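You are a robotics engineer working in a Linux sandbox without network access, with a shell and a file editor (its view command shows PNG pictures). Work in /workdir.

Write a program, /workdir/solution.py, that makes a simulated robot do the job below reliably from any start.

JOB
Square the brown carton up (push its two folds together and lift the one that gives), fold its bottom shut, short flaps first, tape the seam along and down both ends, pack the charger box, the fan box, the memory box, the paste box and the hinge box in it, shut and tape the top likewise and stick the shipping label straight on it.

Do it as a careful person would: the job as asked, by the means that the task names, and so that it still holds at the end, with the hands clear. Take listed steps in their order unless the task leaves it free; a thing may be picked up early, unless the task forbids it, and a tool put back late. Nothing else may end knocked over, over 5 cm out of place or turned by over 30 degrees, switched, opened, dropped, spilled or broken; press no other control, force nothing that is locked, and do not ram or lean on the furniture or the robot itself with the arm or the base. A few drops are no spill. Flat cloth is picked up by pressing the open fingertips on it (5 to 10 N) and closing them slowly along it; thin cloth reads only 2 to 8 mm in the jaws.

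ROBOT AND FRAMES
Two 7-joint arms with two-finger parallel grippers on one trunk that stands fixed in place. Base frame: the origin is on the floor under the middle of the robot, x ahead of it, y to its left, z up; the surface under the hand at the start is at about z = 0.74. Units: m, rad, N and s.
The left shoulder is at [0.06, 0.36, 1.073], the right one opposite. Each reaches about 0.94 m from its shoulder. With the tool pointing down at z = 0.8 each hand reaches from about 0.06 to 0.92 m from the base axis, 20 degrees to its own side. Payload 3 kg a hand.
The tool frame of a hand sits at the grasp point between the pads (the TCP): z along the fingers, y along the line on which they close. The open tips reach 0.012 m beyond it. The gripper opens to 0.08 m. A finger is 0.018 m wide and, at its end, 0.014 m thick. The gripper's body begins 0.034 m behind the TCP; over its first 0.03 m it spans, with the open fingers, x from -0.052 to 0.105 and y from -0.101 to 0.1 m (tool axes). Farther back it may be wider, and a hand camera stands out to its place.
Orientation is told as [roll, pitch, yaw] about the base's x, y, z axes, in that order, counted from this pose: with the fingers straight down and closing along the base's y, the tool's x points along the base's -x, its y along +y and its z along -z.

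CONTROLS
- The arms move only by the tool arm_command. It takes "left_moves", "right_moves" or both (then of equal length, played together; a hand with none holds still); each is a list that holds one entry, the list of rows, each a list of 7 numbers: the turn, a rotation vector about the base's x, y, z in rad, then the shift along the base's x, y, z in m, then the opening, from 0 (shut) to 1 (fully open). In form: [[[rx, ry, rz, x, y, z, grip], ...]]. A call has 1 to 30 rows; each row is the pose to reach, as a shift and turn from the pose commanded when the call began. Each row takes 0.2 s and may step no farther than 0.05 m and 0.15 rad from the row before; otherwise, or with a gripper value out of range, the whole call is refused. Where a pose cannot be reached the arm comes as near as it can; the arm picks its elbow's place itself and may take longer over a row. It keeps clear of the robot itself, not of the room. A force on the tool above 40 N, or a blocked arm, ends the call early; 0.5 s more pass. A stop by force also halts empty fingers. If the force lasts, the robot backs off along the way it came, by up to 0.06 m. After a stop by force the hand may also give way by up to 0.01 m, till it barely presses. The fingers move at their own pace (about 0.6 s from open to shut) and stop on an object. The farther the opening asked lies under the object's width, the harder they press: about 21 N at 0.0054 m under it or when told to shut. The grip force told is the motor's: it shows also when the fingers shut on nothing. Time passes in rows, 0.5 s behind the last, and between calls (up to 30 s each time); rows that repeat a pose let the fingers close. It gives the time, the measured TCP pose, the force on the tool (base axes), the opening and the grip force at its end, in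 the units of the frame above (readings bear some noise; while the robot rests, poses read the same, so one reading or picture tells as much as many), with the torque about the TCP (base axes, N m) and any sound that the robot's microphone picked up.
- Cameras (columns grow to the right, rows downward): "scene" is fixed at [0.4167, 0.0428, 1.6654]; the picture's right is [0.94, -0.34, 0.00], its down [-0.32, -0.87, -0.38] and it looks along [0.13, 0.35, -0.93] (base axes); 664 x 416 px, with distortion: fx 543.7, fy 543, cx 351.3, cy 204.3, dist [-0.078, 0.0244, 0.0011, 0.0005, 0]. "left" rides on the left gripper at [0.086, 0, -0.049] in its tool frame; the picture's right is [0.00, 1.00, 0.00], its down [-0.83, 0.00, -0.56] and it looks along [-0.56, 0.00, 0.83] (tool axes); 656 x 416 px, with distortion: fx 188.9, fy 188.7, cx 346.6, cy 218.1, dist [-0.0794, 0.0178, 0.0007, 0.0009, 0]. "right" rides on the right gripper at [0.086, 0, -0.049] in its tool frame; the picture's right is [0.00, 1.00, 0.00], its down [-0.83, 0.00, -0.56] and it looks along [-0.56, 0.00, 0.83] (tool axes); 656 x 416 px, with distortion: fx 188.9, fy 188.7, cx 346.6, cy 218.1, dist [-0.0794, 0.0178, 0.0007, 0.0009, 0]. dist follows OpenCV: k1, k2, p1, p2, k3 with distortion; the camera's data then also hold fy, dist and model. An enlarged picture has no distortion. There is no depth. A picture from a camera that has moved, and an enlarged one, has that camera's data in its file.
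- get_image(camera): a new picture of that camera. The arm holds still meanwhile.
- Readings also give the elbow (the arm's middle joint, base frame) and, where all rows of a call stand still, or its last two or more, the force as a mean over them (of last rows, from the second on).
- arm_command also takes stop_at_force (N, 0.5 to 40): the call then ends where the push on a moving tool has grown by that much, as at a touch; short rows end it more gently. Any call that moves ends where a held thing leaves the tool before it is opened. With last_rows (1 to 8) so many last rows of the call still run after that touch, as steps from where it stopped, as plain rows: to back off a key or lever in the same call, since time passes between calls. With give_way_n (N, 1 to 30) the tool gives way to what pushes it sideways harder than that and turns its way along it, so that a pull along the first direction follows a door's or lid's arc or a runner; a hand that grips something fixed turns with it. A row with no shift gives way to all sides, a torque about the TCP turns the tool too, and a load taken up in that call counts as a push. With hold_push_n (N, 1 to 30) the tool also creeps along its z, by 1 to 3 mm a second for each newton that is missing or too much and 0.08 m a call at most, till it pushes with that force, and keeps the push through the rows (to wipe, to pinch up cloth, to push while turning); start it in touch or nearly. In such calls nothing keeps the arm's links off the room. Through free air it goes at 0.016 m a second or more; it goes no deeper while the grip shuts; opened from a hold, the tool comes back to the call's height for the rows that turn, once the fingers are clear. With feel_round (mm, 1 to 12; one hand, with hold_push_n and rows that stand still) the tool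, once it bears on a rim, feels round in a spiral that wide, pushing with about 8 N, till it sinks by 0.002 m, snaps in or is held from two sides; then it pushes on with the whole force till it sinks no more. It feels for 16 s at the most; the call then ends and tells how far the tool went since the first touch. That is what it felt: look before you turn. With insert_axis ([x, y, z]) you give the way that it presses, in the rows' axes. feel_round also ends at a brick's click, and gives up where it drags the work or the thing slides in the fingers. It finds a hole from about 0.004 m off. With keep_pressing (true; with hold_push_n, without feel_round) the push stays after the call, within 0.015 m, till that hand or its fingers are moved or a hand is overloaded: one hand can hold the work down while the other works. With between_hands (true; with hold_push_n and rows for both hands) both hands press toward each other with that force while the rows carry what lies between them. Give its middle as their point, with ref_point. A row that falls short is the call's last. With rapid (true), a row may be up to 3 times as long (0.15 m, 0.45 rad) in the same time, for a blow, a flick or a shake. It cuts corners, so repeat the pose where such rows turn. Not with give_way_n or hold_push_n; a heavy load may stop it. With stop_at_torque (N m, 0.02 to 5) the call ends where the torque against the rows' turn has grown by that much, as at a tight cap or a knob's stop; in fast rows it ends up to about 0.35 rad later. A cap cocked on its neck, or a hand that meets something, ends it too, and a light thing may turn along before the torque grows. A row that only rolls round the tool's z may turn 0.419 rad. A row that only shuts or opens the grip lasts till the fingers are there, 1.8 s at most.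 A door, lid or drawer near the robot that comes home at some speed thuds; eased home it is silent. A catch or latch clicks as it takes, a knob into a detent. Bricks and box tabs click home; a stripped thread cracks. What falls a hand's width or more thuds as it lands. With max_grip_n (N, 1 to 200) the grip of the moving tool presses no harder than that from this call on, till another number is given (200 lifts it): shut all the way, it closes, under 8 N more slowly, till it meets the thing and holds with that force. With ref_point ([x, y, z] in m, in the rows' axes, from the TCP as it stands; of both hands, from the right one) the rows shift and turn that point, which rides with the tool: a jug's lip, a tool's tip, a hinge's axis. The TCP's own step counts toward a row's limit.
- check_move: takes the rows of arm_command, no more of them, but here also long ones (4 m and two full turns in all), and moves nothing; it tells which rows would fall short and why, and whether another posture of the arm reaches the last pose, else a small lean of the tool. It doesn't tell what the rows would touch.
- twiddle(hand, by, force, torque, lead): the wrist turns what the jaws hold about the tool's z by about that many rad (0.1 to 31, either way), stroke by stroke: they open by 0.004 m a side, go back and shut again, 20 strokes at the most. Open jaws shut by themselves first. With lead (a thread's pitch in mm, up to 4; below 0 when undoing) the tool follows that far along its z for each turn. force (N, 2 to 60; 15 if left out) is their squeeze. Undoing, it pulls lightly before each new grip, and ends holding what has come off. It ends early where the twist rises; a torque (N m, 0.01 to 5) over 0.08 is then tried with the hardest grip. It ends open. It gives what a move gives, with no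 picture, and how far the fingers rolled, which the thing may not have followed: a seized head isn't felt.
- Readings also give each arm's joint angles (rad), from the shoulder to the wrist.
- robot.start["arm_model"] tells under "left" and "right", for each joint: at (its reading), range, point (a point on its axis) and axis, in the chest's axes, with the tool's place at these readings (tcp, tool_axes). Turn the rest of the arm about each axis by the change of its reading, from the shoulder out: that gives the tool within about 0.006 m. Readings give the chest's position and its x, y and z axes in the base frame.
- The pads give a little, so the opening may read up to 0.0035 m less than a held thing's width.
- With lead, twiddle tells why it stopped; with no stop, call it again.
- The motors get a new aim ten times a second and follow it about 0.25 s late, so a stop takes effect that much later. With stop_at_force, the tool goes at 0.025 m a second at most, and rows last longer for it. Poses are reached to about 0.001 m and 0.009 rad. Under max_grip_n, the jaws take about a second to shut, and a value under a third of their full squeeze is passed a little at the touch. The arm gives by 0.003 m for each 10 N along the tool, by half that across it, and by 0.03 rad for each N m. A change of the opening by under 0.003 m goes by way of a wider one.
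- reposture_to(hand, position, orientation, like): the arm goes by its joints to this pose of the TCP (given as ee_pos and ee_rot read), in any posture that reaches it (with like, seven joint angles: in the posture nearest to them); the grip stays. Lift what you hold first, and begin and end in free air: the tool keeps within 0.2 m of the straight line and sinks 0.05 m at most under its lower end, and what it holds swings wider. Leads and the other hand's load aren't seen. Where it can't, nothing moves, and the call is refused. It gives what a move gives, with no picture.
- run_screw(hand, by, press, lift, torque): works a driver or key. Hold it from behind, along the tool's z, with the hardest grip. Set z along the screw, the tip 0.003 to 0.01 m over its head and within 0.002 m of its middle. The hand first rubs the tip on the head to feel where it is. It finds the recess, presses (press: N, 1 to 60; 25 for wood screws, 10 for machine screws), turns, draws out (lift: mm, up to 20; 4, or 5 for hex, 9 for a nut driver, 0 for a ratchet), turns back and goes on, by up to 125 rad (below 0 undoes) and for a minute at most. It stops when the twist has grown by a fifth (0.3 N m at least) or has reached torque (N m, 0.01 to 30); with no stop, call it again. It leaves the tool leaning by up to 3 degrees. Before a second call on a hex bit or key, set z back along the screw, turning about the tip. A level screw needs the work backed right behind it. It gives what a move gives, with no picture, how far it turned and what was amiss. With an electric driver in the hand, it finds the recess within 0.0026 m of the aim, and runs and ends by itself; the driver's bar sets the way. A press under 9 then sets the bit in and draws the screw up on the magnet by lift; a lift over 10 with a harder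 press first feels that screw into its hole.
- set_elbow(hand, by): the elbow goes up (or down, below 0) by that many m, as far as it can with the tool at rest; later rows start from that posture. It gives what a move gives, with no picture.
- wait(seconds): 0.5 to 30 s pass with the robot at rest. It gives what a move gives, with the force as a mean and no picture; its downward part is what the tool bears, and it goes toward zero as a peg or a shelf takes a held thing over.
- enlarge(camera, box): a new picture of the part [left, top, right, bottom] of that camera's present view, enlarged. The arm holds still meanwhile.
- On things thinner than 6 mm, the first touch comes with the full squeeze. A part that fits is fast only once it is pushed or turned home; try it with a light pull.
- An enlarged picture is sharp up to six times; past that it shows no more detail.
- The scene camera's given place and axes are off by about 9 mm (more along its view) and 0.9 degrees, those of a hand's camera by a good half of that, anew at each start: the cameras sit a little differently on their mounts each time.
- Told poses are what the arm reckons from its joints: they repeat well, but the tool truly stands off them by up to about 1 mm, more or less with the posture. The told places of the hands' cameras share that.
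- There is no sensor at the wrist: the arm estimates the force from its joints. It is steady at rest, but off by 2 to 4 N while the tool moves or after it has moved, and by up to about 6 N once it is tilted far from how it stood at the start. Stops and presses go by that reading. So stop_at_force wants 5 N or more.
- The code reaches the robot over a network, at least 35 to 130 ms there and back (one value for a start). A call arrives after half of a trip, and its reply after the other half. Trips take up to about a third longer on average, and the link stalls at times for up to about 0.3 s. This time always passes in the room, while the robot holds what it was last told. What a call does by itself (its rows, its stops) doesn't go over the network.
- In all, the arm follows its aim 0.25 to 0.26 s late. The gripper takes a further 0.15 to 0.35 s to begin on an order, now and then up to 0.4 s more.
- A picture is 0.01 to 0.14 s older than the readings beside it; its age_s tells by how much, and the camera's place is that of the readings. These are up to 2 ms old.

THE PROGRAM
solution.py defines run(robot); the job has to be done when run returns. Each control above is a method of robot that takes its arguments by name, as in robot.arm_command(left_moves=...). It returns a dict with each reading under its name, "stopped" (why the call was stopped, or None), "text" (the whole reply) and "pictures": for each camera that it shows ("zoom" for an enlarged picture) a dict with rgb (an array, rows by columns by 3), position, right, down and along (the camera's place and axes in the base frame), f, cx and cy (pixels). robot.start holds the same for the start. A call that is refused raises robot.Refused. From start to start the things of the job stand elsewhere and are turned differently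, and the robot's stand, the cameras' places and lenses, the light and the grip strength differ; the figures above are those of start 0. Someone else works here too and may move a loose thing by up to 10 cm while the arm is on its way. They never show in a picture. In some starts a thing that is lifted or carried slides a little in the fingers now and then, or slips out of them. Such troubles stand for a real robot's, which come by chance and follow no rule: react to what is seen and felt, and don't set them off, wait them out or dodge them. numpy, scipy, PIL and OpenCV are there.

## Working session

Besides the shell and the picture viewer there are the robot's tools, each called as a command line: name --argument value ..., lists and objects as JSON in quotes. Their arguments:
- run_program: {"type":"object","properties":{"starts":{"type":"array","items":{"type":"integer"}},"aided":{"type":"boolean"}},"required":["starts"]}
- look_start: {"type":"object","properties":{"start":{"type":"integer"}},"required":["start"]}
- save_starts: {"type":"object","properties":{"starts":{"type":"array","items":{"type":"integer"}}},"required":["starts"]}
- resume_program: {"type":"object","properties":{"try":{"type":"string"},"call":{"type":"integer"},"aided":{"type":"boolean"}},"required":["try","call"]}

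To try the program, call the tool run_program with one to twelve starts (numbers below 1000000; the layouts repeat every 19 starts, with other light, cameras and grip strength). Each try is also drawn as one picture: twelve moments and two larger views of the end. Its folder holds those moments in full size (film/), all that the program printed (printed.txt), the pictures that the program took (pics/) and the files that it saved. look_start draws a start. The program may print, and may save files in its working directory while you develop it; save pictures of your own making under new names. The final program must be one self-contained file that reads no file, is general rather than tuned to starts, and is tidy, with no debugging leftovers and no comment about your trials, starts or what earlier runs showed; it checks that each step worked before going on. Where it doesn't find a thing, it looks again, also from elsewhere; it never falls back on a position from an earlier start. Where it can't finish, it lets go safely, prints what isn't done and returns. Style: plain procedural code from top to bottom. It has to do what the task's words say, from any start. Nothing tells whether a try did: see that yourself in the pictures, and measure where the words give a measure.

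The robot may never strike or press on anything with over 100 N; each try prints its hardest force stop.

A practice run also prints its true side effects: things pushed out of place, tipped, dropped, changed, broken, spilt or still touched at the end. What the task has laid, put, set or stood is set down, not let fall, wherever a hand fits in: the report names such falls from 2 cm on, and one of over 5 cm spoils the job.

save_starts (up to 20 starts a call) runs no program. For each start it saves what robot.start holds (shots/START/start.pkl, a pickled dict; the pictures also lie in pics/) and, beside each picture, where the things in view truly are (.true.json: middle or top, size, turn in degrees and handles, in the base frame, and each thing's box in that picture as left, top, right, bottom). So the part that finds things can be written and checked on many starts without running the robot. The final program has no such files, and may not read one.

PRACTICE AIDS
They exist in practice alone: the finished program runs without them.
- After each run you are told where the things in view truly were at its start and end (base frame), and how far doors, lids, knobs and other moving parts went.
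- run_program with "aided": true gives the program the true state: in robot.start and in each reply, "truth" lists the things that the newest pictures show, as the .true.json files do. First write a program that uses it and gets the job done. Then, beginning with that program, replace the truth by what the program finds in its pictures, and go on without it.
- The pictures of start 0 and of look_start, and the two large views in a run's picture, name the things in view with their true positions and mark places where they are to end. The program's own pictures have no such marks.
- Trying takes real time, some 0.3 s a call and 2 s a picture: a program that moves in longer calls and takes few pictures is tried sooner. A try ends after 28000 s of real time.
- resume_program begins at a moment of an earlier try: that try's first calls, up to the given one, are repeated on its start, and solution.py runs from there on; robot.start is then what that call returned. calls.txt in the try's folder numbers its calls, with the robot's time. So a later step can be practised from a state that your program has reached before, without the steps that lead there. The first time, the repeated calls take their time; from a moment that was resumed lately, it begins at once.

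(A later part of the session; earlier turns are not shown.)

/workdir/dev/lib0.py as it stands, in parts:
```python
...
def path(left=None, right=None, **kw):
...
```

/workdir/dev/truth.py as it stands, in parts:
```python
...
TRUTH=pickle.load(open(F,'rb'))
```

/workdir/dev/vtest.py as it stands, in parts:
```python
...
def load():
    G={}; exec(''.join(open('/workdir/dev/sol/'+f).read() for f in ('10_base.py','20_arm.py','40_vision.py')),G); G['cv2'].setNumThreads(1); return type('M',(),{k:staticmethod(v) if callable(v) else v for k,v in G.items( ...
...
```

View /workdir/v/a.png

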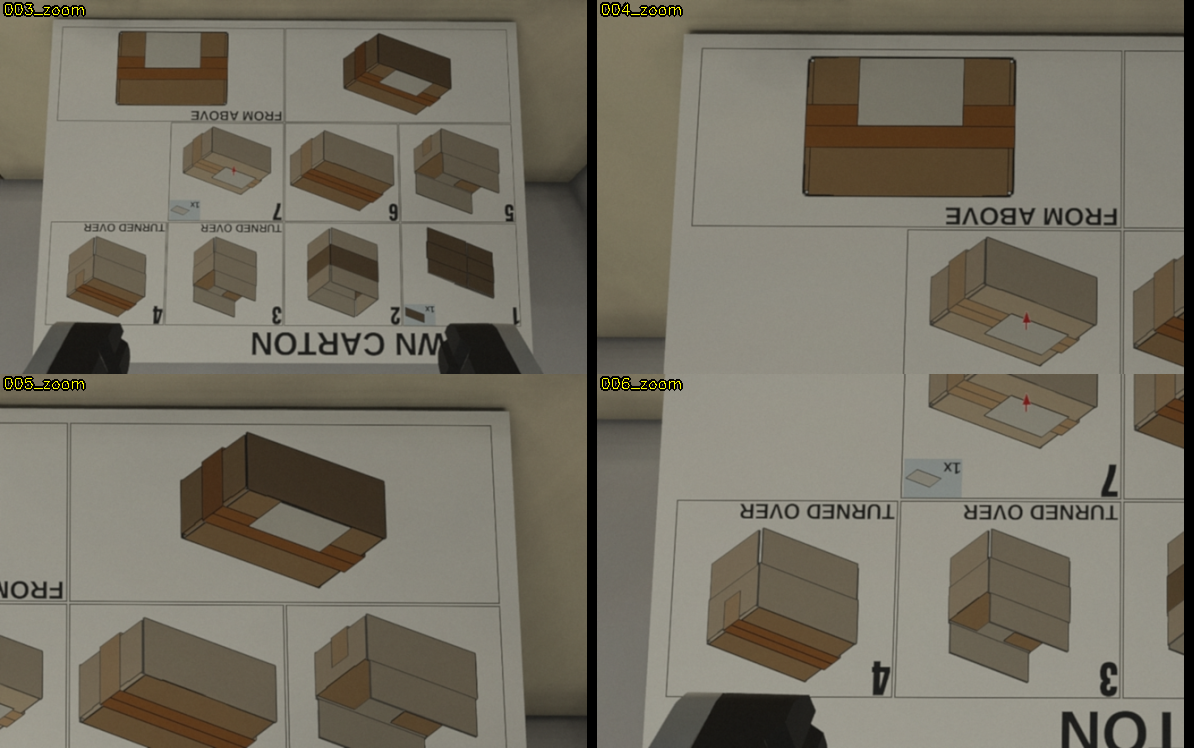

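```bash
cd /workdir; cat dev/exp_survey.py; for r in 012 015 021 022 026 028 030; do echo "== $r"; sed -n '/^def run/,/^_run/p' runs/${r}_start13/solution.py | head -14 | cut -c1-260; done; grep -h peek runs/01[025]_start13/log.txt runs/028_start13/log.txt | cut -c1-170 | tail -32; python3 -c "
import pickle,sys,numpy as np; sys.path.insert(0,'dev')
from truth import TRUTH
for s in range(19):
    st=pickle.load(open('shots/%d/start.pkl'%s,'rb')); g=TRUTH[s]['gun']; d=np.array([g[0]-.552,g[1]+.161,0]); print(s,np.round(d[:2],2),g[2],np.round(st['left_ee_pos'],2),np.round(st['right_ee_pos'],2))
"
```

```text
def run(robot):
    init(robot); D = []
    for h in ('right', 'left'): travel(h, A(0.45, 0.11 + SIDE[h]*0.22, 1.08), R0)
    for x, z, yaw, tilt in ((0.45, 1.08, 0, 0), (0.55, 1.02, 30, 30), (0.62, 1.1, 160, 0), (0.55, 1.08, 90, 0)):
        move(**{h: (A(x, 0.11 + s*0.22, z), Rz(-s*yaw) @ Ry(tilt) @ R0, 1) for h, s in SIDE.items()}, v=0.24)
        if dry(): continue
        for h in SIDE:
            r = robot.get_image(camera=h); D.append(dict(r['pictures'][h], hand=h, pose=S[h], truth=r.get('truth')))
    if not dry():
        r = robot.get_image(camera='scene'); D.append(dict(r['pictures']['scene'], hand='scene', truth=r.get('truth')))
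        pickle.dump(D, open('survey.pkl', 'wb'))
== 012
def run(robot):
    init(robot, (0.05, 0.05), 25)
    move(left=rel('left', (0.03, -0.003, 0)), right=rel('right', (0, -0.03, 0)))
    up = lambda h: (CMD[h][0] + 0.2*Z, Ry(-60) @ CMD[h][1])
    move(left=up('left'), right=up('right'))
    move(left=(A(0.48, 0.2, 1.06), Rz(30) @ R0, .5), right=(A(0.45, -0.06, 1.06), Rz(30) @ R0, .5))
    c, az = stand_truth(A(0.46, 0.08, ZT), 44); c2 = A(0.49, 0.06, ZT)
    recentre(c, az, c2, 0.983)
    c, az = stand_truth(c2, 0); assert abs(az) < 4
    short_flaps(c, 0.9035)
== 015
def run(robot):
    init(robot, (1, 1), 41)
    c = A(0.497, 0.0622, ZT)
    short_flaps(c, 0.9035, skip=True); wait(10); c, az = stand_truth(c, 0)
    move(left=(c + A(0.1, 0.12, 0.31), CMD['left'][1]), right=(c + A(-0.1, -0.12, 0.31), CMD['right'][1]))
    long_flaps(c, 0.907)
== 021
def run(robot):
    init(robot, (.75, .55), 99)
    c = A(0.498, 0.064, ZT)
    repost('left', c + A(0, 0.17, 0.29), aim(-Z, Y), [0.3, -0.2, 0, 2.4, 0, 0.9, -1.3])
    move(left=rel('left', 0*Z, 1), right=(c + A(0, -0.17, 0.27), aim(-Z, -Y), 1))
    c2 = A(0.44, 0.095, ZT); flip(c, c2)
    c, az = up_truth(c2); splay(c, 58)

_run = run
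def run(robot):
    try: _run(robot)
    except RuntimeError as e: log('ABORT', e)
== 022
def run(robot):
    init(robot, (.4, .4), 121)
    c = A(0.439, 0.099, ZT)
    splay(c, 82, True); c[1] = up_truth(c)[0][1]
    park('left')
    pick('right', 'paste', (0.739, 0.104), 110, roll=-25); place('right', 'paste', c, -0.034, -0.002, 0.747, -26, 15)
    pick('right', 'hinge', (0.735, -0.013), 29, delta=-25); place('right', 'hinge', c, 0.031, -0.002, 0.747, 26, 15)
    park('right')

_run = run
def run(robot):
    try: _run(robot)
    except RuntimeError as e: log('ABORT', e)
== 026
def run(robot):
    init(robot, (.4, .4), 128)
    c = A(0.439, 0.099, ZT); c2 = A(0.44, 0.12, ZT)
    travel('right', c + A(-0.15, 0, 0.25), aim(A(sind(25), 0, -cosd(25)), -Y)); travel('left', c + A(0.15, 0, 0.25), aim(-A(sind(25), 0, cosd(25)), Y))
    astride((c, 0, 10, 25, .6, .062, .05), (c, 0, 10, 25, .6), (c, 0, 25, 25, .3))
    turn(c, 0, c2, 90); up_truth(c2)
    astride((c2, 90, 25, 25, .4), *[(c2, 90, a, 30, .4, r) for a, r in ((45, .064), (60, .07), (75, .077), (90, .082))]); up_truth(c2)
    astride((c2, 90, 70, 30, .4, .075), (c2, 90, 46, 30, .4, .07), (c2, 90, 42, 30, .4, .11), (c2, 90, 42, 10, .4, .11, .08)); c, az = up_truth(c2)
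    if dry(): robot.boxes = {'far': (c + A(.12, -.11, 0.14), c + A(.127, .11, .15)), 'near': (c + A(-.127, -.11, 0.14), c + A(-.12, .11, .15)), 'lflap': (c + A(-.075, .16, .135), c + A(.075, .167, .143)), 'rflap': (c + A(-.075, -.167, .135), c + A(.075, -.16, 
    park('right')
    pick('left', 'memory', (0.667, 0.14), -83, delta=20); place('left', 'memory', c, 0.048, 0.005, 0.747, 24, 20)
    pick('left', 'paste', (0.739, 0.104), -70, delta=45); place('left', 'paste', c, -0.032, 0.005, 0.746, -24, 20)
    pick('left', 'charger', (0.714, 0.407), -72); place('left', 'charger', c, 0.005, 0.005, 0.7435, 0, 20, drop=0.003)
    pick('left', 'fan', (0.739, 0.224), -8); place('left', 'fan', c, 0.004, 0, 0.7735, 0, 8)
== 028
def run(robot):
    init(robot, (.6, .6), 209)
    c = A(0.44, 0.114, ZT); c2 = A(0.48, 0.07, ZT)
    travel('left', A(0.42, 0.41, 0.9), R0); peek('left', A(0.46, 0.459, 0.81), 0.25, show='label')
    travel('left', c + A(0, 0.17, 0.25), Rz(90) @ aim(-A(sind(25), 0, cosd(25)), Y)); travel('right', c + A(0, -0.17, 0.25), Rz(90) @ aim(A(sind(25), 0, -cosd(25)), -Y))
    astride((c, 90, 42, 25, .6, .062, .05), (c, 90, 42, 25, .6), (c, 90, 25, 25, .3))
    turn(c, 90, c2, 0)
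    astride(*[(c2, 0, 25, 25, .5)]*2, (c2, 0, 36, 25, .5), (c2, 0, 36, 25, .5, .1, .06)); c, az = up_truth(c2); peek('scene', c+0.08*Z, 0.5, show='box')
    straighten('right')
    fold_short(c, 0.8275, wide=0.055)
    move(right=rel('right', A(0, -0.2, 0.03)), left=rel('left', A(0, 0.1, 0.03)))
    fold_long(c, 0.831, wide=0.045)
    c, az = up_truth(c)
    tape(c, 0.8328, A(0.553, -0.16, 0.769))
== 030
def run(robot):
    init(robot, (.55, .4), 243)
    c = A(0.474, 0.069, ZT)
    tape(c, 0.8347, A(0.553, -0.16, 0.769), True)
    L = A(0.48, 0.459, 0.815); P = L + Rz(-2) @ A(-0.038, 0, 0)
    K = lambda d, g, pitch=40, psi=40: label_pose(P + A(*d), -2, pitch, psi, g)
    repost('left', *K((0, -0.04, 0.12), .4)[:2], [0.09, 0.18, -0.1, 2.83, -2.29, 0.95, -2.17])
    move(left=[K((-0.025, 0, 0.04), .4), K((-0.025, 0, 0.005), .4), K((0, 0, 0), .4)], v=0.08); peek('left', P, 0.2, show='label')
    grip('left', 0); peek('left', P, 0.2, show='label'); peek('scene', P, 0.2, quiet=True)
    for d in ((0, 0, 0.02), (0, 0, 0.05), (0, 0, 0.09), (0, 0, 0.14)):
        move(left=K(d, 0), v=0.03); peek('left', P + A(*d) + A(0.02, 0, -0.02), 0.3, show='label'); peek('scene', P + 0.04*Z, 0.3, quiet=True)

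_run = run
def run(robot):
  peek#15 bbf=0.0 bw=140.3 fbf=0.1 lbf=0.0 ltf=0.0 lw=39.7 rbf=0.0 rw=39.7
  peek#17 bbf=0.0 bw=101.0 fbf=0.1 lbf=0.0 ltf=0.0 lw=79.0 rbf=0.0 rw=79.0
  peek#19 bbf=0.0 bw=96.3 fbf=0.1 lbf=0.0 ltf=0.0 lw=83.7 rbf=0.0 rw=83.7
  peek#21 bbf=0.0 bw=48.1 fbf=0.1 lbf=0.0 ltf=0.0 lw=131.9 rbf=0.0 rw=131.9
  peek#23 bbf=0.0 bw=62.8 fbf=0.1 lbf=0.0 ltf=0.0 lw=117.2 rbf=0.0 rw=117.2
  peek#25 bbf=0.0 bw=90.4 fbf=0.1 lbf=0.0 lw=89.6 rbf=0.0 rtf=-0.0 rw=89.6
  peek#30 bbf=0.0 bw=93.7 fbf=0.1 ftf=0.0 lbf=0.0 ltf=0.0 lw=86.3 rbf=0.0 rtf=-0.0 rw=86.3
  peek#36 bbf=0.4 btf=0.8 bw=95.0 fbf=1.0 ftf=0.9 lbf=0.0 lw=85.0 rbf=0.0 rw=85.0
  peek#39 bbf=0.4 bw=95.0 fbf=1.0 lbf=0.0 ltf=0.0 lw=85.0 rbf=0.0 rtf=-0.0 rw=85.0
  peek#41 bbf=0.4 bw=91.1 fbf=1.0 ftf=0.9 lbf=87.4 ltf=0.0 lw=88.9 rbf=86.0 rtf=-0.0 rw=88.9
  peek#44 bbf=0.4 bw=91.2 fbf=1.0 ftf=1.0 lbf=126.3 ltf=0.0 lw=88.8 rbf=126.9 rtf=-0.0 rw=88.8
  peek#47 bbf=0.4 bw=91.5 fbf=1.0 lbf=67.6 ltf=0.0 lw=88.5 rbf=68.3 rtf=-0.0 rw=88.5
  peek#45 bbf=0.4 bw=91.4 fbf=1.0 lbf=88.8 ltf=0.0 lw=88.6 rbf=91.0 rtf=-0.0 rw=88.6
  peek#47 bbf=0.4 bw=91.4 fbf=1.0 lbf=88.8 ltf=0.0 lw=88.6 rbf=91.0 rtf=-0.0 rw=88.6
  peek#50 bbf=31.3 btf=1.2 bw=92.2 fbf=29.6 ftf=0.4 lbf=88.8 lw=87.8 rbf=90.9 rw=87.8
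  peek#53 bbf=85.6 btf=1.3 bw=92.5 fbf=85.8 ftf=0.4 lbf=89.6 lw=87.5 rbf=90.8 rw=87.5
  peek#55 bbf=90.3 btf=1.3 bw=92.5 fbf=90.3 ftf=0.3 lbf=90.1 lw=87.5 rbf=90.8 rw=87.5
  peek#58 bbf=53.1 btf=1.4 bw=92.6 fbf=53.1 ftf=0.3 lbf=88.8 lw=87.4 rbf=90.8 rw=87.4
  peek#212 bbf=90.0 btf=-40.2 bw=92.5 ftf=-40.7 rbf=89.9 rtf=-44.5 rw=87.5
  peek#221 btf=-40.1 ftf=-40.6 lbf=89.8 ltf=-34.0 lw=87.5 rbf=89.8 rtf=-33.6 rw=87.5
  peek#224 bbf=90.0 fbf=90.1 lbf=89.8 ltf=148.1 lw=87.5 rbf=89.8 rtf=146.7 rw=87.5
  peek#227 btf=-40.1 ftf=-40.6 lbf=89.7 ltf=90.6 lw=87.5 rbf=89.7 rtf=89.2 rw=87.5
  peek#232 bbf=90.0 btf=40.5 bw=92.5 fbf=90.0 ftf=40.8 ltf=90.4 rtf=89.0 rw=87.5
  peek#234 bbf=90.0 btf=84.5 bw=92.5 fbf=90.0 ftf=85.9 ltf=90.4 rtf=89.6 rw=87.5
  peek#236 bbf=90.0 btf=90.3 bw=92.5 fbf=90.0 ftf=90.3 ltf=90.4 rbf=89.7 rtf=90.0
  peek#239 btf=53.0 bw=92.5 fbf=90.0 ftf=53.0 ltf=90.4 lw=87.5 rtf=89.1 rw=87.5
0 [0.  0.1] 10.0 [0.41 0.44 0.99] [0.48 0.06 0.99]
1 [0. 0.] 10.0 [0.39 0.43 1.09] [0.65 0.01 1.01]
2 [0. 0.] 10.0 [0.49 0.41 1.  ] [ 0.55 -0.04  1.01]
3 [0.05 0.  ] 10.0 [0.42 0.43 1.  ] [ 0.4  -0.07  1.08]
4 [0.05 0.  ] 10.0 [0.44 0.35 1.07] [ 0.58 -0.01  1.01]
5 [-0.1   0.05] 10.0 [0.33 0.45 1.05] [0.51 0.03 0.99]
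6 [0. 0.] 10.0 [0.46 0.41 1.07] [ 0.48 -0.04  1.  ]
7 [0. 0.] 10.0 [0.44 0.39 1.01] [ 0.48 -0.06  0.99]
8 [0. 0.] 10.0 [0.49 0.43 1.03] [ 0.48 -0.05  1.  ]
9 [0.   0.05] 10.0 [0.46 0.44 0.98] [0.48 0.04 0.98]
10 [0. 0.] 10.0 [0.38 0.41 0.99] [ 0.6 -0.   1. ]
11 [0.05 0.05] 10.0 [0.41 0.4  1.06] [0.48 0.02 1.06]
12 [-0.05  0.05] 10.0 [0.34 0.49 1.09] [0.51 0.02 1.01]
13 [0. 0.] 10.0 [0.47 0.34 1.03] [ 0.61 -0.    1.08]
14 [0.   0.05] 10.0 [0.4 0.4 1. ] [0.48 0.02 1.03]
15 [0. 0.] 10.0 [0.41 0.39 1.03] [ 0.41 -0.05  1.05]
16 [-0.05  0.05] 10.0 [0.38 0.37 1.06] [0.55 0.02 1.03]
17 [0.1 0. ] 10.0 [0.49 0.43 1.03] [ 0.48 -0.07  0.99]
18 [0. 0.] 10.0 [0.39 0.4  1.01] [0.48 0.02 1.03]
```

```bash
cd /workdir && grep -h "carton at" runs/012_start13/log.txt runs/027_start13/log.txt; grep -E "box|held|  C " runs/027_start13/log.txt | cut -c1-130 | tail -32; sed 's/ q \[[^]]*\]//' runs/010_start13/log.txt | grep -E "^#" | cut -c1-130 | sed -n '5,42p'; sed 's/ q \[[^]]*\]//' runs/028_start13/log.txt | grep -E "^#(22[3-5]|23[3-7])" | cut -c1-130
```

```text
   carton at [0.4731 0.08   0.74  ] 39.0
   carton at [0.492  0.0647 0.74  ] 0.0
   carton at [0.439 0.114 0.74 ] 89.0 ftf=-40.7 ltf=-45.1 rtf=-44.5
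   carton at [0.44  0.114 0.74 ] 89.0 btf=-40.2 ftf=-40.7 ltf=-45.0 rtf=-44.5
  held memory yaw -65.0 tilt 1 in tool [-0.0033 -0.0006  0.0097]
      C [0.363, 0.115, 0.787] yaw 89.0 tilt 90 [0.742, 0.833] 
      C inside [0.439, 0.114, 0.748] yaw 89.0 tilt None  
      memory box [0.431, 0.168, 0.756] yaw 3.0 tilt 0 [0.747, 0.765] [0.08, 0.042, 0.018]
  held paste yaw -26.0 tilt 1 in tool [-0.0055 -0.0007  0.0139]
      C [0.363, 0.115, 0.787] yaw 89.0 tilt 90 [0.742, 0.833] 
      C inside [0.44, 0.114, 0.748] yaw 89.0 tilt None  
      memory box [0.431, 0.168, 0.756] yaw 3.0 tilt 0 [0.747, 0.765] [0.08, 0.042, 0.018]
      paste box [0.431, 0.074, 0.759] yaw -5.0 tilt 0 [0.747, 0.771] [0.07, 0.026, 0.024]
  held charger yaw -72.0 tilt 0 in tool [-0.0018 -0.0004  0.0163]
      C [0.363, 0.115, 0.787] yaw 89.0 tilt 90 [0.742, 0.833] 
      charger box [0.426, 0.119, 0.759] yaw 1.0 tilt 0 [0.744, 0.774] [0.09, 0.048, 0.03]
      C inside [0.44, 0.114, 0.748] yaw 89.0 tilt None  
      memory box [0.431, 0.168, 0.756] yaw 3.0 tilt 0 [0.747, 0.765] [0.08, 0.042, 0.018]
      paste box [0.431, 0.074, 0.759] yaw -5.0 tilt 0 [0.747, 0.771] [0.07, 0.026, 0.024]
  held fan yaw -98.0 tilt 0 in tool [-0.0036 -0.0006  0.0126]
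      C [0.363, 0.115, 0.787] yaw 89.0 tilt 90 [0.742, 0.833] 
      charger box [0.426, 0.119, 0.759] yaw 1.0 tilt 0 [0.744, 0.774] [0.09, 0.048, 0.03]
      C inside [0.44, 0.114, 0.748] yaw 89.0 tilt None  
      fan box [0.44, 0.117, 0.785] yaw -90.0 tilt 0 [0.774, 0.796] [0.055, 0.055, 0.022]
      memory box [0.431, 0.168, 0.756] yaw 3.0 tilt 0 [0.747, 0.765] [0.08, 0.042, 0.018]
      paste box [0.431, 0.074, 0.759] yaw -5.0 tilt 0 [0.747, 0.771] [0.07, 0.026, 0.024]
  held hinge yaw 29.0 tilt 0 in tool [-0.0017  0.0003  0.0145]
      C [0.363, 0.115, 0.787] yaw 89.0 tilt 90 [0.742, 0.833] 
      charger box [0.426, 0.119, 0.759] yaw 1.0 tilt 0 [0.744, 0.774] [0.09, 0.048, 0.03]
      C inside [0.44, 0.114, 0.748] yaw 89.0 tilt None  
      fan box [0.44, 0.117, 0.785] yaw -90.0 tilt 0 [0.774, 0.796] [0.055, 0.055, 0.022]
      memory box [0.431, 0.168, 0.756] yaw 3.0 tilt 0 [0.747, 0.765] [0.08, 0.042, 0.018]
      paste box [0.431, 0.074, 0.759] yaw -5.0 tilt 0 [0.747, 0.771] [0.07, 0.026, 0.024]
      hinge box [0.438, 0.117, 0.808] yaw 0.0 tilt 0 [0.796, 0.82] [0.075, 0.034, 0.024]
#3 t5 l p [0.4542 0.2237 0.7616] err [ 0.2 -0.3  4.6] 0.1 F [-3.1, 1.6, 12.1] o 0.0 
#3 t5 r p [ 0.5435 -0.0095  0.7644] err [-0.1 -0.1  4.4] 0.2 F [-1.5, 1.2, 8.0] o 0.0 
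#4 t8 l p [0.4417 0.2486 0.7617] err [ 1.7 -1.4  4.7] 0.4 F [2.9, -2.0, 11.7] o 0.0 
#4 t8 r p [ 0.4437 -0.0001  0.7644] err [ 3.7 -0.1  4.4] 0.5 F [7.2, 0.0, 7.6] o 0.0 
#5 t9 l p [0.4401 0.2502 0.8756] err [ 0.1  0.2 -1.4] 0.4 F [1.0, -1.1, -1.3] o 0.0 
#5 t9 r p [ 0.4403 -0.0005  0.8793] err [ 0.3 -0.5 -0.7] 0.1 F [0.1, 1.4, -1.6] o 0.0 
#7 t12 l p [0.417  0.308  0.8704] err [ 0.  -0.6 -0.4] 0.2 F [0.3, -0.7, -0.5] o 0.004 
#7 t12 r p [ 0.417  -0.0959  0.8705] err [ 0.  -0.9  0. ] 0.4 F [-0.2, 1.3, -0.2] o 0.004 
#8 t14 l p [0.4174 0.3086 0.7609] err [ 0.4 -0.   0.1] 0.1 F [0.3, -0.6, 0.1] o 0.004 
#8 t14 r p [ 0.417  -0.0945  0.7606] err [0.  0.5 0.1] 0.3 F [-1.5, 0.2, 0.9] o 0.004 
#9 t15 l p [0.417  0.3087 0.7544] err [0.  0.1 3.1] 0.1 F [1.1, 0.9, -0.2] o 0.004 stopped in row 4 (right hand): the force on the
#9 t15 r p [ 0.4175 -0.0952  0.7535] err [ 0.5 -0.2  2. ] 0.3 F [0.8, 0.0, 0.2] o 0.004 stopped in row 4 (right hand): the force o
#10 t16 l p [0.4171 0.3087 0.7543] err [ 0.1  0.1 -0.6] 0.1 F [1.2, 0.6, -0.3] o 0.004 
#10 t16 r p [ 0.4168 -0.095   0.7588] err [-0.2 -0.  -0.3] 0.3 F [1.2, 1.9, -1.1] o 0.004 
#11 t17 l p [0.417  0.3026 0.7547] err [ 0.   4.  -0.2] 0.6 F [1.3, 12.6, -1.3] o 0.0042 
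#11 t17 r p [ 0.4172 -0.0891  0.7582] err [ 0.2 -4.1 -0.9] 0.2 F [1.2, -11.3, -0.1] o 0.004 
#12 t20 r p [ 0.417  -0.0759  0.8155] err [ 0.  -3.9  0.6] 0.2 F [-0.3, -9.9, 2.6] o 0.0042 
#13 t23 l p [0.4171 0.2452 0.8606] err [ 0.1 -0.1 -0.8] 0.2 F [-0.1, 3.3, -2.3] o 0.004 
#13 t23 r p [ 0.4167 -0.1253  0.9158] err [-0.3 -0.  -0.4] 0.4 F [1.5, -2.1, -0.6] o 0.004 
#16 t28 l p [0.4343 0.2104 0.9499] err [ 0.3  0.1 -0.6] 0.1 F [1.6, 0.3, 1.0] o 0.004 
#16 t28 r p [ 0.434  -0.1107  0.9253] err [ 0.  -0.4  0.2] 0.2 F [0.8, -0.9, 0.4] o 0.004 
#18 t34 l p [0.4696 0.2161 0.9654] err [ 0.   0.5 -0.6] 0.3 F [0.6, -0.2, -0.9] o 0.004 
#18 t34 r p [ 0.4449 -0.0956  0.9663] err [-0.1 -0.   0.3] 0.3 F [0.5, -2.3, -1.0] o 0.004 
#20 t38 l p [0.4742 0.1778 0.892 ] err [-0.1  0.5 -1. ] 0.2 F [-0.4, 0.7, 0.8] o 0.004 
#20 t38 r p [ 0.4393 -0.0173  0.8989] err [0.1 0.  5.9] 0.7 F [-2.1, -5.9, 14.5] o 0.0056 
#22 t41 l p [0.4787 0.1958 0.8889] err [ 0.6  0.3 -0.1] 0.2 F [0.8, -0.3, 0.1] o 0.0042 
#22 t41 r p [ 0.4349 -0.0354  0.8885] err [-0.4  0.1 -0.5] 0.2 F [1.7, -0.4, -0.6] o 0.004 
#24 t46 l p [0.4832 0.2246 0.8898] err [ -3.9 -12.9   0.8] 0.8 F [1.6, -1.9, 1.0] o 0.004 stopped in row 18 (left hand): the arm w
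#24 t46 r p [ 0.4276 -0.0691  0.8887] err [ 1.2  8.4 -0.3] 0.3 F [-0.4, 0.4, 0.7] o 0.004 stopped in row 18 (left hand): the arm w
#223 t394 l p [0.6107 0.0682 0.8032] err [-3.1 -0.8  3.8] 1.3 F [-11.0, 1.1, 12.8] o 0.0801 
#223 t394 r p [0.3435 0.0696 0.8006] err [1.3 0.6 1.2] 0.4 F [3.8, 1.4, 0.8] o 0.08 
#225 wait FL [-9.7, 0.5, 12.3] [0.16, 0.49, 0.03] FR [2.9, 0.8, 0.8] [-0.08, -0.2, 0.34]
#233 t430 l p [0.4786 0.1114 0.8528] err [ 0.6 -1.2  3.3] 0.2 F [1.6, -1.7, 7.3] o 0.0322 
#233 t430 r p [0.4778 0.0265 0.8527] err [-0.2  1.1  3.2] 0.5 F [-1.5, 0.1, 9.0] o 0.0319 
#235 t431 l p [0.4789 0.1111 0.85  ] err [ 0.9 -0.4  5.4] 0.2 F [0.2, -1.2, 12.4] o 0.0322 
#235 t431 r p [0.478 0.027 0.849] err [0.  0.5 4.4] 0.4 F [0.0, -1.6, 8.8] o 0.0319 
#237 wait FL [0.3, -1.3, 12.1] [0.19, 0.2, -0.18] FR [0.2, -1.8, 8.5] [-0.16, 0.35, 0.42]
```

```bash
cd /workdir && sed 's/ q \[[^]]*\]//' runs/030_start13/log.txt | grep -vE "inside|peek|box" | cut -c1-140 | head -75; sed 's/ q \[[^]]*\]//' runs/021_start13/log.txt | grep -E "^#" | cut -c1-120 | sed -n '4,16p'
```

```text
#244 t453 l p [0.385  0.0689 0.8632] err [ 0.2 -0.1  1.9] 0.2 F [1.3, 1.4, 6.6] o 0.0438 
#245 t455 l p [0.3852 0.0689 0.8494] err [ 0.4 -0.1  5.4] 0.2 F [2.6, 2.2, 18.3] o 0.0434 
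      C [0.474, 0.146, 0.787] yaw 0.0 tilt 90 [0.742, 0.833] 
#248 t456 r p [ 0.533  -0.1797  1.019 ] err [ 0.   0.3 -0. ] 0.3 F [-1.0, 0.9, -1.4] o 0.0442 
  pic#249 bbf=90.0 btf=90.3 bw=92.5 ftf=90.3 lbf=89.7 ltf=90.4 lw=87.5 rbf=89.7 rtf=90.1
      C [0.474, 0.146, 0.787] yaw 0.0 tilt 90 [0.742, 0.833]
      red tape gun [0.553, -0.16, 0.769] yaw 10.0 tilt 0 [0.74, 0.798]
#250 t458 r p [ 0.5142 -0.1843  0.8103] err [-0.4 -0.3 -0.7] 0.2 F [-1.3, 0.2, -1.6] o 0.0442 
#251 t460 r p [ 0.5149 -0.184   0.7712] err [0.3 0.  0.2] 0.2 F [-1.2, 0.3, 0.5] o 0.0442 
#252 t461 r p [ 0.5145 -0.1842  0.7712] err [-0.1 -0.2  0.2] 0.3 F [0.7, -0.6, 1.0] o 0.0218 
#253 t464 r p [ 0.515  -0.1843  1.0704] err [ 0.4 -0.3 -0.6] 0.4 F [0.8, 0.5, -3.8] o 0.0218 
#254 t468 r p [0.6606 0.0667 1.0787] err [ 1.  -0.3 -0.6] 0.4 F [-1.1, 1.3, -3.4] o 0.0218 
#255 t469 r p [0.6407 0.0674 0.9695] err [1.1 0.4 0.2] 0.3 F [0.5, -0.1, -2.2] o 0.0218 
#256 t470 r p [0.6225 0.0662 0.9771] err [ 2.8 -0.8  0.2] 1.8 F [6.0, 0.0, -5.1] o 0.0218 
     heard rip, snap, rip
   roller [ 0.1273 -0.0008 -0.0429]
#257 t474 r p [0.5677 0.0673 1.0302] err [1.5 0.3 4.1] 0.3 F [1.9, 0.2, 6.4] o 0.0218 
     heard rip, rip
   roller [0.0665 0.001  0.011 ]
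      C [0.474, 0.146, 0.787] yaw 0.0 tilt 90 [0.742, 0.833] 
#259 t476 l p [0.3734 0.2696 0.9243] err [-0.6  0.6 -0.4] 0.4 F [-0.3, -0.9, -0.8] o 0.0439 
#260 t483 r p [0.3504 0.0673 1.0147] err [1.3 0.3 3. ] 1.0 F [-0.2, 1.2, 5.3] o 0.0218 
     heard rip, rip, rip, rip, rip
#261 t487 r p [0.2398 0.0674 0.9812] err [1.4 0.4 2.5] 1.3 F [1.8, 2.2, 4.6] o 0.0218 
     heard rip, rip
   roller [-0.1072  0.0005  0.0099]
#262 t490 l p [0.5469 0.0715 0.8682] err [ 0.8  2.5 -0.1] 0.1 F [-0.5, -1.6, -1.1] o 0.0599 
#263 t493 l p [0.5468 0.0713 0.8488] err [0.7 2.3 5.5] 0.2 F [-4.7, 0.6, 12.5] o 0.0599 
#264 t496 r p [0.2224 0.0669 0.8967] err [ 0.3 -0.1 -0. ] 1.0 F [-1.8, 1.1, -1.8] o 0.0218 
     heard rip
   roller [-0.1224  0.0004 -0.0725]
      C [0.474, 0.146, 0.787] yaw 0.0 tilt 90 [0.742, 0.833] 
#266 t498 r p [0.2395 0.0672 0.912 ] err [-0.3  0.2  0.3] 0.8 F [-2.2, 1.0, -4.1] o 0.0218 
   roller [-0.1225  0.0005 -0.0718]
#267 t499 r p [0.2547 0.0674 0.9231] err [-1.6  0.4  0.5] 1.1 F [-5.0, 1.4, -2.2] o 0.0218 
   roller [-0.1239  0.0011 -0.0719]
#268 t500 r p [0.2691 0.0681 0.933 ] err [-4.8  1.1  1.3] 1.6 F [-13.1, 0.7, 6.5] o 0.0218 
   roller [-0.128   0.0027 -0.0716]
#269 t501 r p [0.2861 0.0691 0.9421] err [-6.1  2.1  3.2] 1.7 F [-16.5, 1.2, 10.7] o 0.022 
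   roller [-0.1296  0.0039 -0.0698]
#270 t502 r p [0.2667 0.0672 0.9372] err [ 0.4  0.2 -0.2] 0.3 F [1.0, 0.5, -3.5] o 0.0218 
   roller [-0.1454 -0.0001 -0.0735]
#271 t505 l p [0.5467 0.1697 0.9928] err [ 0.6  0.7 -0.5] 0.1 F [0.2, -1.1, -1.0] o 0.0599 
#271 t505 r p [0.2672 0.0172 1.1174] err [0.9 0.2 0. ] 0.3 F [1.6, 0.2, -1.9] o 0.0218 
     heard snap
#272 t510 r p [ 0.5151 -0.184   0.8006] err [ 0.5  0.  -0.4] 0.3 F [-1.1, 0.0, -6.1] o 0.0218 
#273 t512 r p [ 0.5152 -0.184   0.7721] err [0.6 0.  0.1] 0.4 F [0.5, 2.1, -4.4] o 0.0218 
#274 t513 r p [ 0.5151 -0.184   0.7722] err [0.5 0.  0.2] 0.3 F [0.0, 1.6, -0.9] o 0.0439 
#275 t514 r p [ 0.515  -0.1839  0.971 ] err [ 0.4  0.1 -0. ] 0.3 F [-0.9, 2.3, -0.4] o 0.0439 
      C [0.484, 0.148, 0.787] yaw -1.0 tilt 90 [0.742, 0.833] 
      red tape gun [0.554, -0.16, 0.769] yaw 10.0 tilt 0 [0.74, 0.798] 
#277 repost left [0.4308 0.4204 0.9443] 
#278 t521 l p [0.4303 0.4605 0.8248] err [-0.1 -0.2  0.1] 0.2 F [-0.9, 2.5, 3.0] o 0.0319 
      C [0.484, 0.148, 0.787] yaw -1.0 tilt 90 [0.742, 0.833] 
      shipping label [0.48, 0.459, 0.815] yaw -92.0 tilt 0 [0.814, 0.816] [0.076, 0.114, 0.0]
      label feeder [0.506, 0.458, 0.777] yaw -92.0 tilt 0 [0.74, 0.815] [0.12, 0.118, 0.075]
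#281 t522 l p [0.4289 0.4608 0.8342] err [-1.5  0.1  9.5] 1.8 F [-10.0, 3.9, 31.7] o 0.0029 
      C [0.484, 0.148, 0.787] yaw -1.0 tilt 90 [0.742, 0.833] 
      shipping label [0.482, 0.459, 0.824] yaw -92.0 tilt 0 [0.815, 0.833] [0.076, 0.114, 0.0]
      label feeder [0.506, 0.458, 0.777] yaw -92.0 tilt 0 [0.74, 0.815] [0.12, 0.118, 0.075]
#284 t524 l p [0.4303 0.4609 0.8448] err [-0.1  0.2  0.1] 0.3 F [-0.6, 2.1, 2.7] o 0.0003 
      C [0.484, 0.148, 0.787] yaw -1.0 tilt 90 [0.742, 0.833] 
      shipping label [0.481, 0.459, 0.83] yaw -92.0 tilt 7 [0.815, 0.845] [0.076, 0.114, 0.0]
      label feeder [0.506, 0.458, 0.777] yaw -92.0 tilt 0 [0.74, 0.815] [0.12, 0.118, 0.075]
#287 t526 l p [0.4306 0.4608 0.8746] err [ 0.2  0.1 -0.1] 0.4 F [0.4, 2.2, 0.9] o 0.0003 
      C [0.484, 0.148, 0.787] yaw -1.0 tilt 90 [0.742, 0.833] 
      shipping label [0.478, 0.458, 0.845] yaw -92.0 tilt 32 [0.815, 0.875] [0.076, 0.114, 0.0]
      label feeder [0.506, 0.458, 0.777] yaw -92.0 tilt 0 [0.74, 0.815] [0.12, 0.118, 0.075]
#290 t528 l p [0.4305 0.4606 0.9146] err [ 0.1 -0.1 -0.1] 0.3 F [-0.2, 2.5, 1.2] o 0.0003 
      C [0.484, 0.148, 0.787] yaw -1.0 tilt 90 [0.742, 0.833] 
      shipping label [0.467, 0.459, 0.872] yaw -92.0 tilt 51 [0.829, 0.915] [0.076, 0.114, 0.0]
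      label feeder [0.506, 0.458, 0.777] yaw -92.0 tilt 0 [0.74, 0.815] [0.12, 0.118, 0.075]
#293 t531 l p [0.4305 0.4607 0.9649] err [ 0.1 -0.   0.2] 0.3 F [0.1, 1.9, 0.9] o 0.0003 
      C [0.484, 0.148, 0.787] yaw -1.0 tilt 90 [0.742, 0.833] 
      shipping label [0.467, 0.459, 0.922] yaw -92.0 tilt 51 [0.88, 0.965] [0.076, 0.114, 0.0]
#102 t200 l p [0.4979 0.1689 0.8526] err [-0.1  0.   0. ] 0.1 F [1.3, -1.4, 1.5] o 0.08 
#102 t200 r p [ 0.4983 -0.0417  0.8531] err [ 0.3 -0.8  0.5] 0.3 F [-0.2, 0.3, 1.2] o 0.08 
#105 t202 l p [0.4992 0.1567 0.8523] err [ 1.2  3.3 -0.3] 0.5 F [2.9, 6.6, 0.1] o 0.08 
#105 t202 r p [ 0.4985 -0.0294  0.8528] err [ 0.5 -4.   0.2] 0.6 F [-2.0, -7.4, 1.7] o 0.08 
#106 t205 l p [0.4982 0.1347 0.9387] err [ 0.2  3.5 -1.3] 0.2 F [2.1, 8.1, 0.8] o 0.08 
#106 t205 r p [ 0.499  -0.0471  0.9391] err [ 1.  -3.9 -0.9] 0.2 F [1.3, -7.2, 0.2] o 0.08 
#108 t209 l p [0.4406 0.1883 0.8153] err [ 0.6  3.3 -0.4] 0.4 F [1.8, 6.7, 0.3] o 0.08 
#108 t209 r p [0.4414 0.0009 0.8145] err [ 1.4 -4.1 -1.2] 0.3 F [2.0, -7.2, 0.6] o 0.08 
#110 t211 l p [0.4403 0.1878 0.8065] err [0.3 2.8 0.8] 0.5 F [1.3, 6.6, 4.4] o 0.08 
#110 t211 r p [0.4409 0.0004 0.8066] err [ 0.9 -4.6  0.9] 0.4 F [1.9, -8.9, 4.8] o 0.08 
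#111 t212 l p [0.4397 0.1966 0.8051] err [-0.3  0.1 -0.6] 0.3 F [0.5, -0.7, -0.3] o 0.08 
#111 t212 r p [ 0.4405 -0.0068  0.8052] err [ 0.5 -0.3 -0.5] 0.2 F [0.8, 0.5, 1.9] o 0.08 
#112 t214 l p [0.44   0.2378 1.0102] err [ 0.   0.4 -0.4] 0.3 F [1.2, 0.0, -0.2] o 0.08 
```

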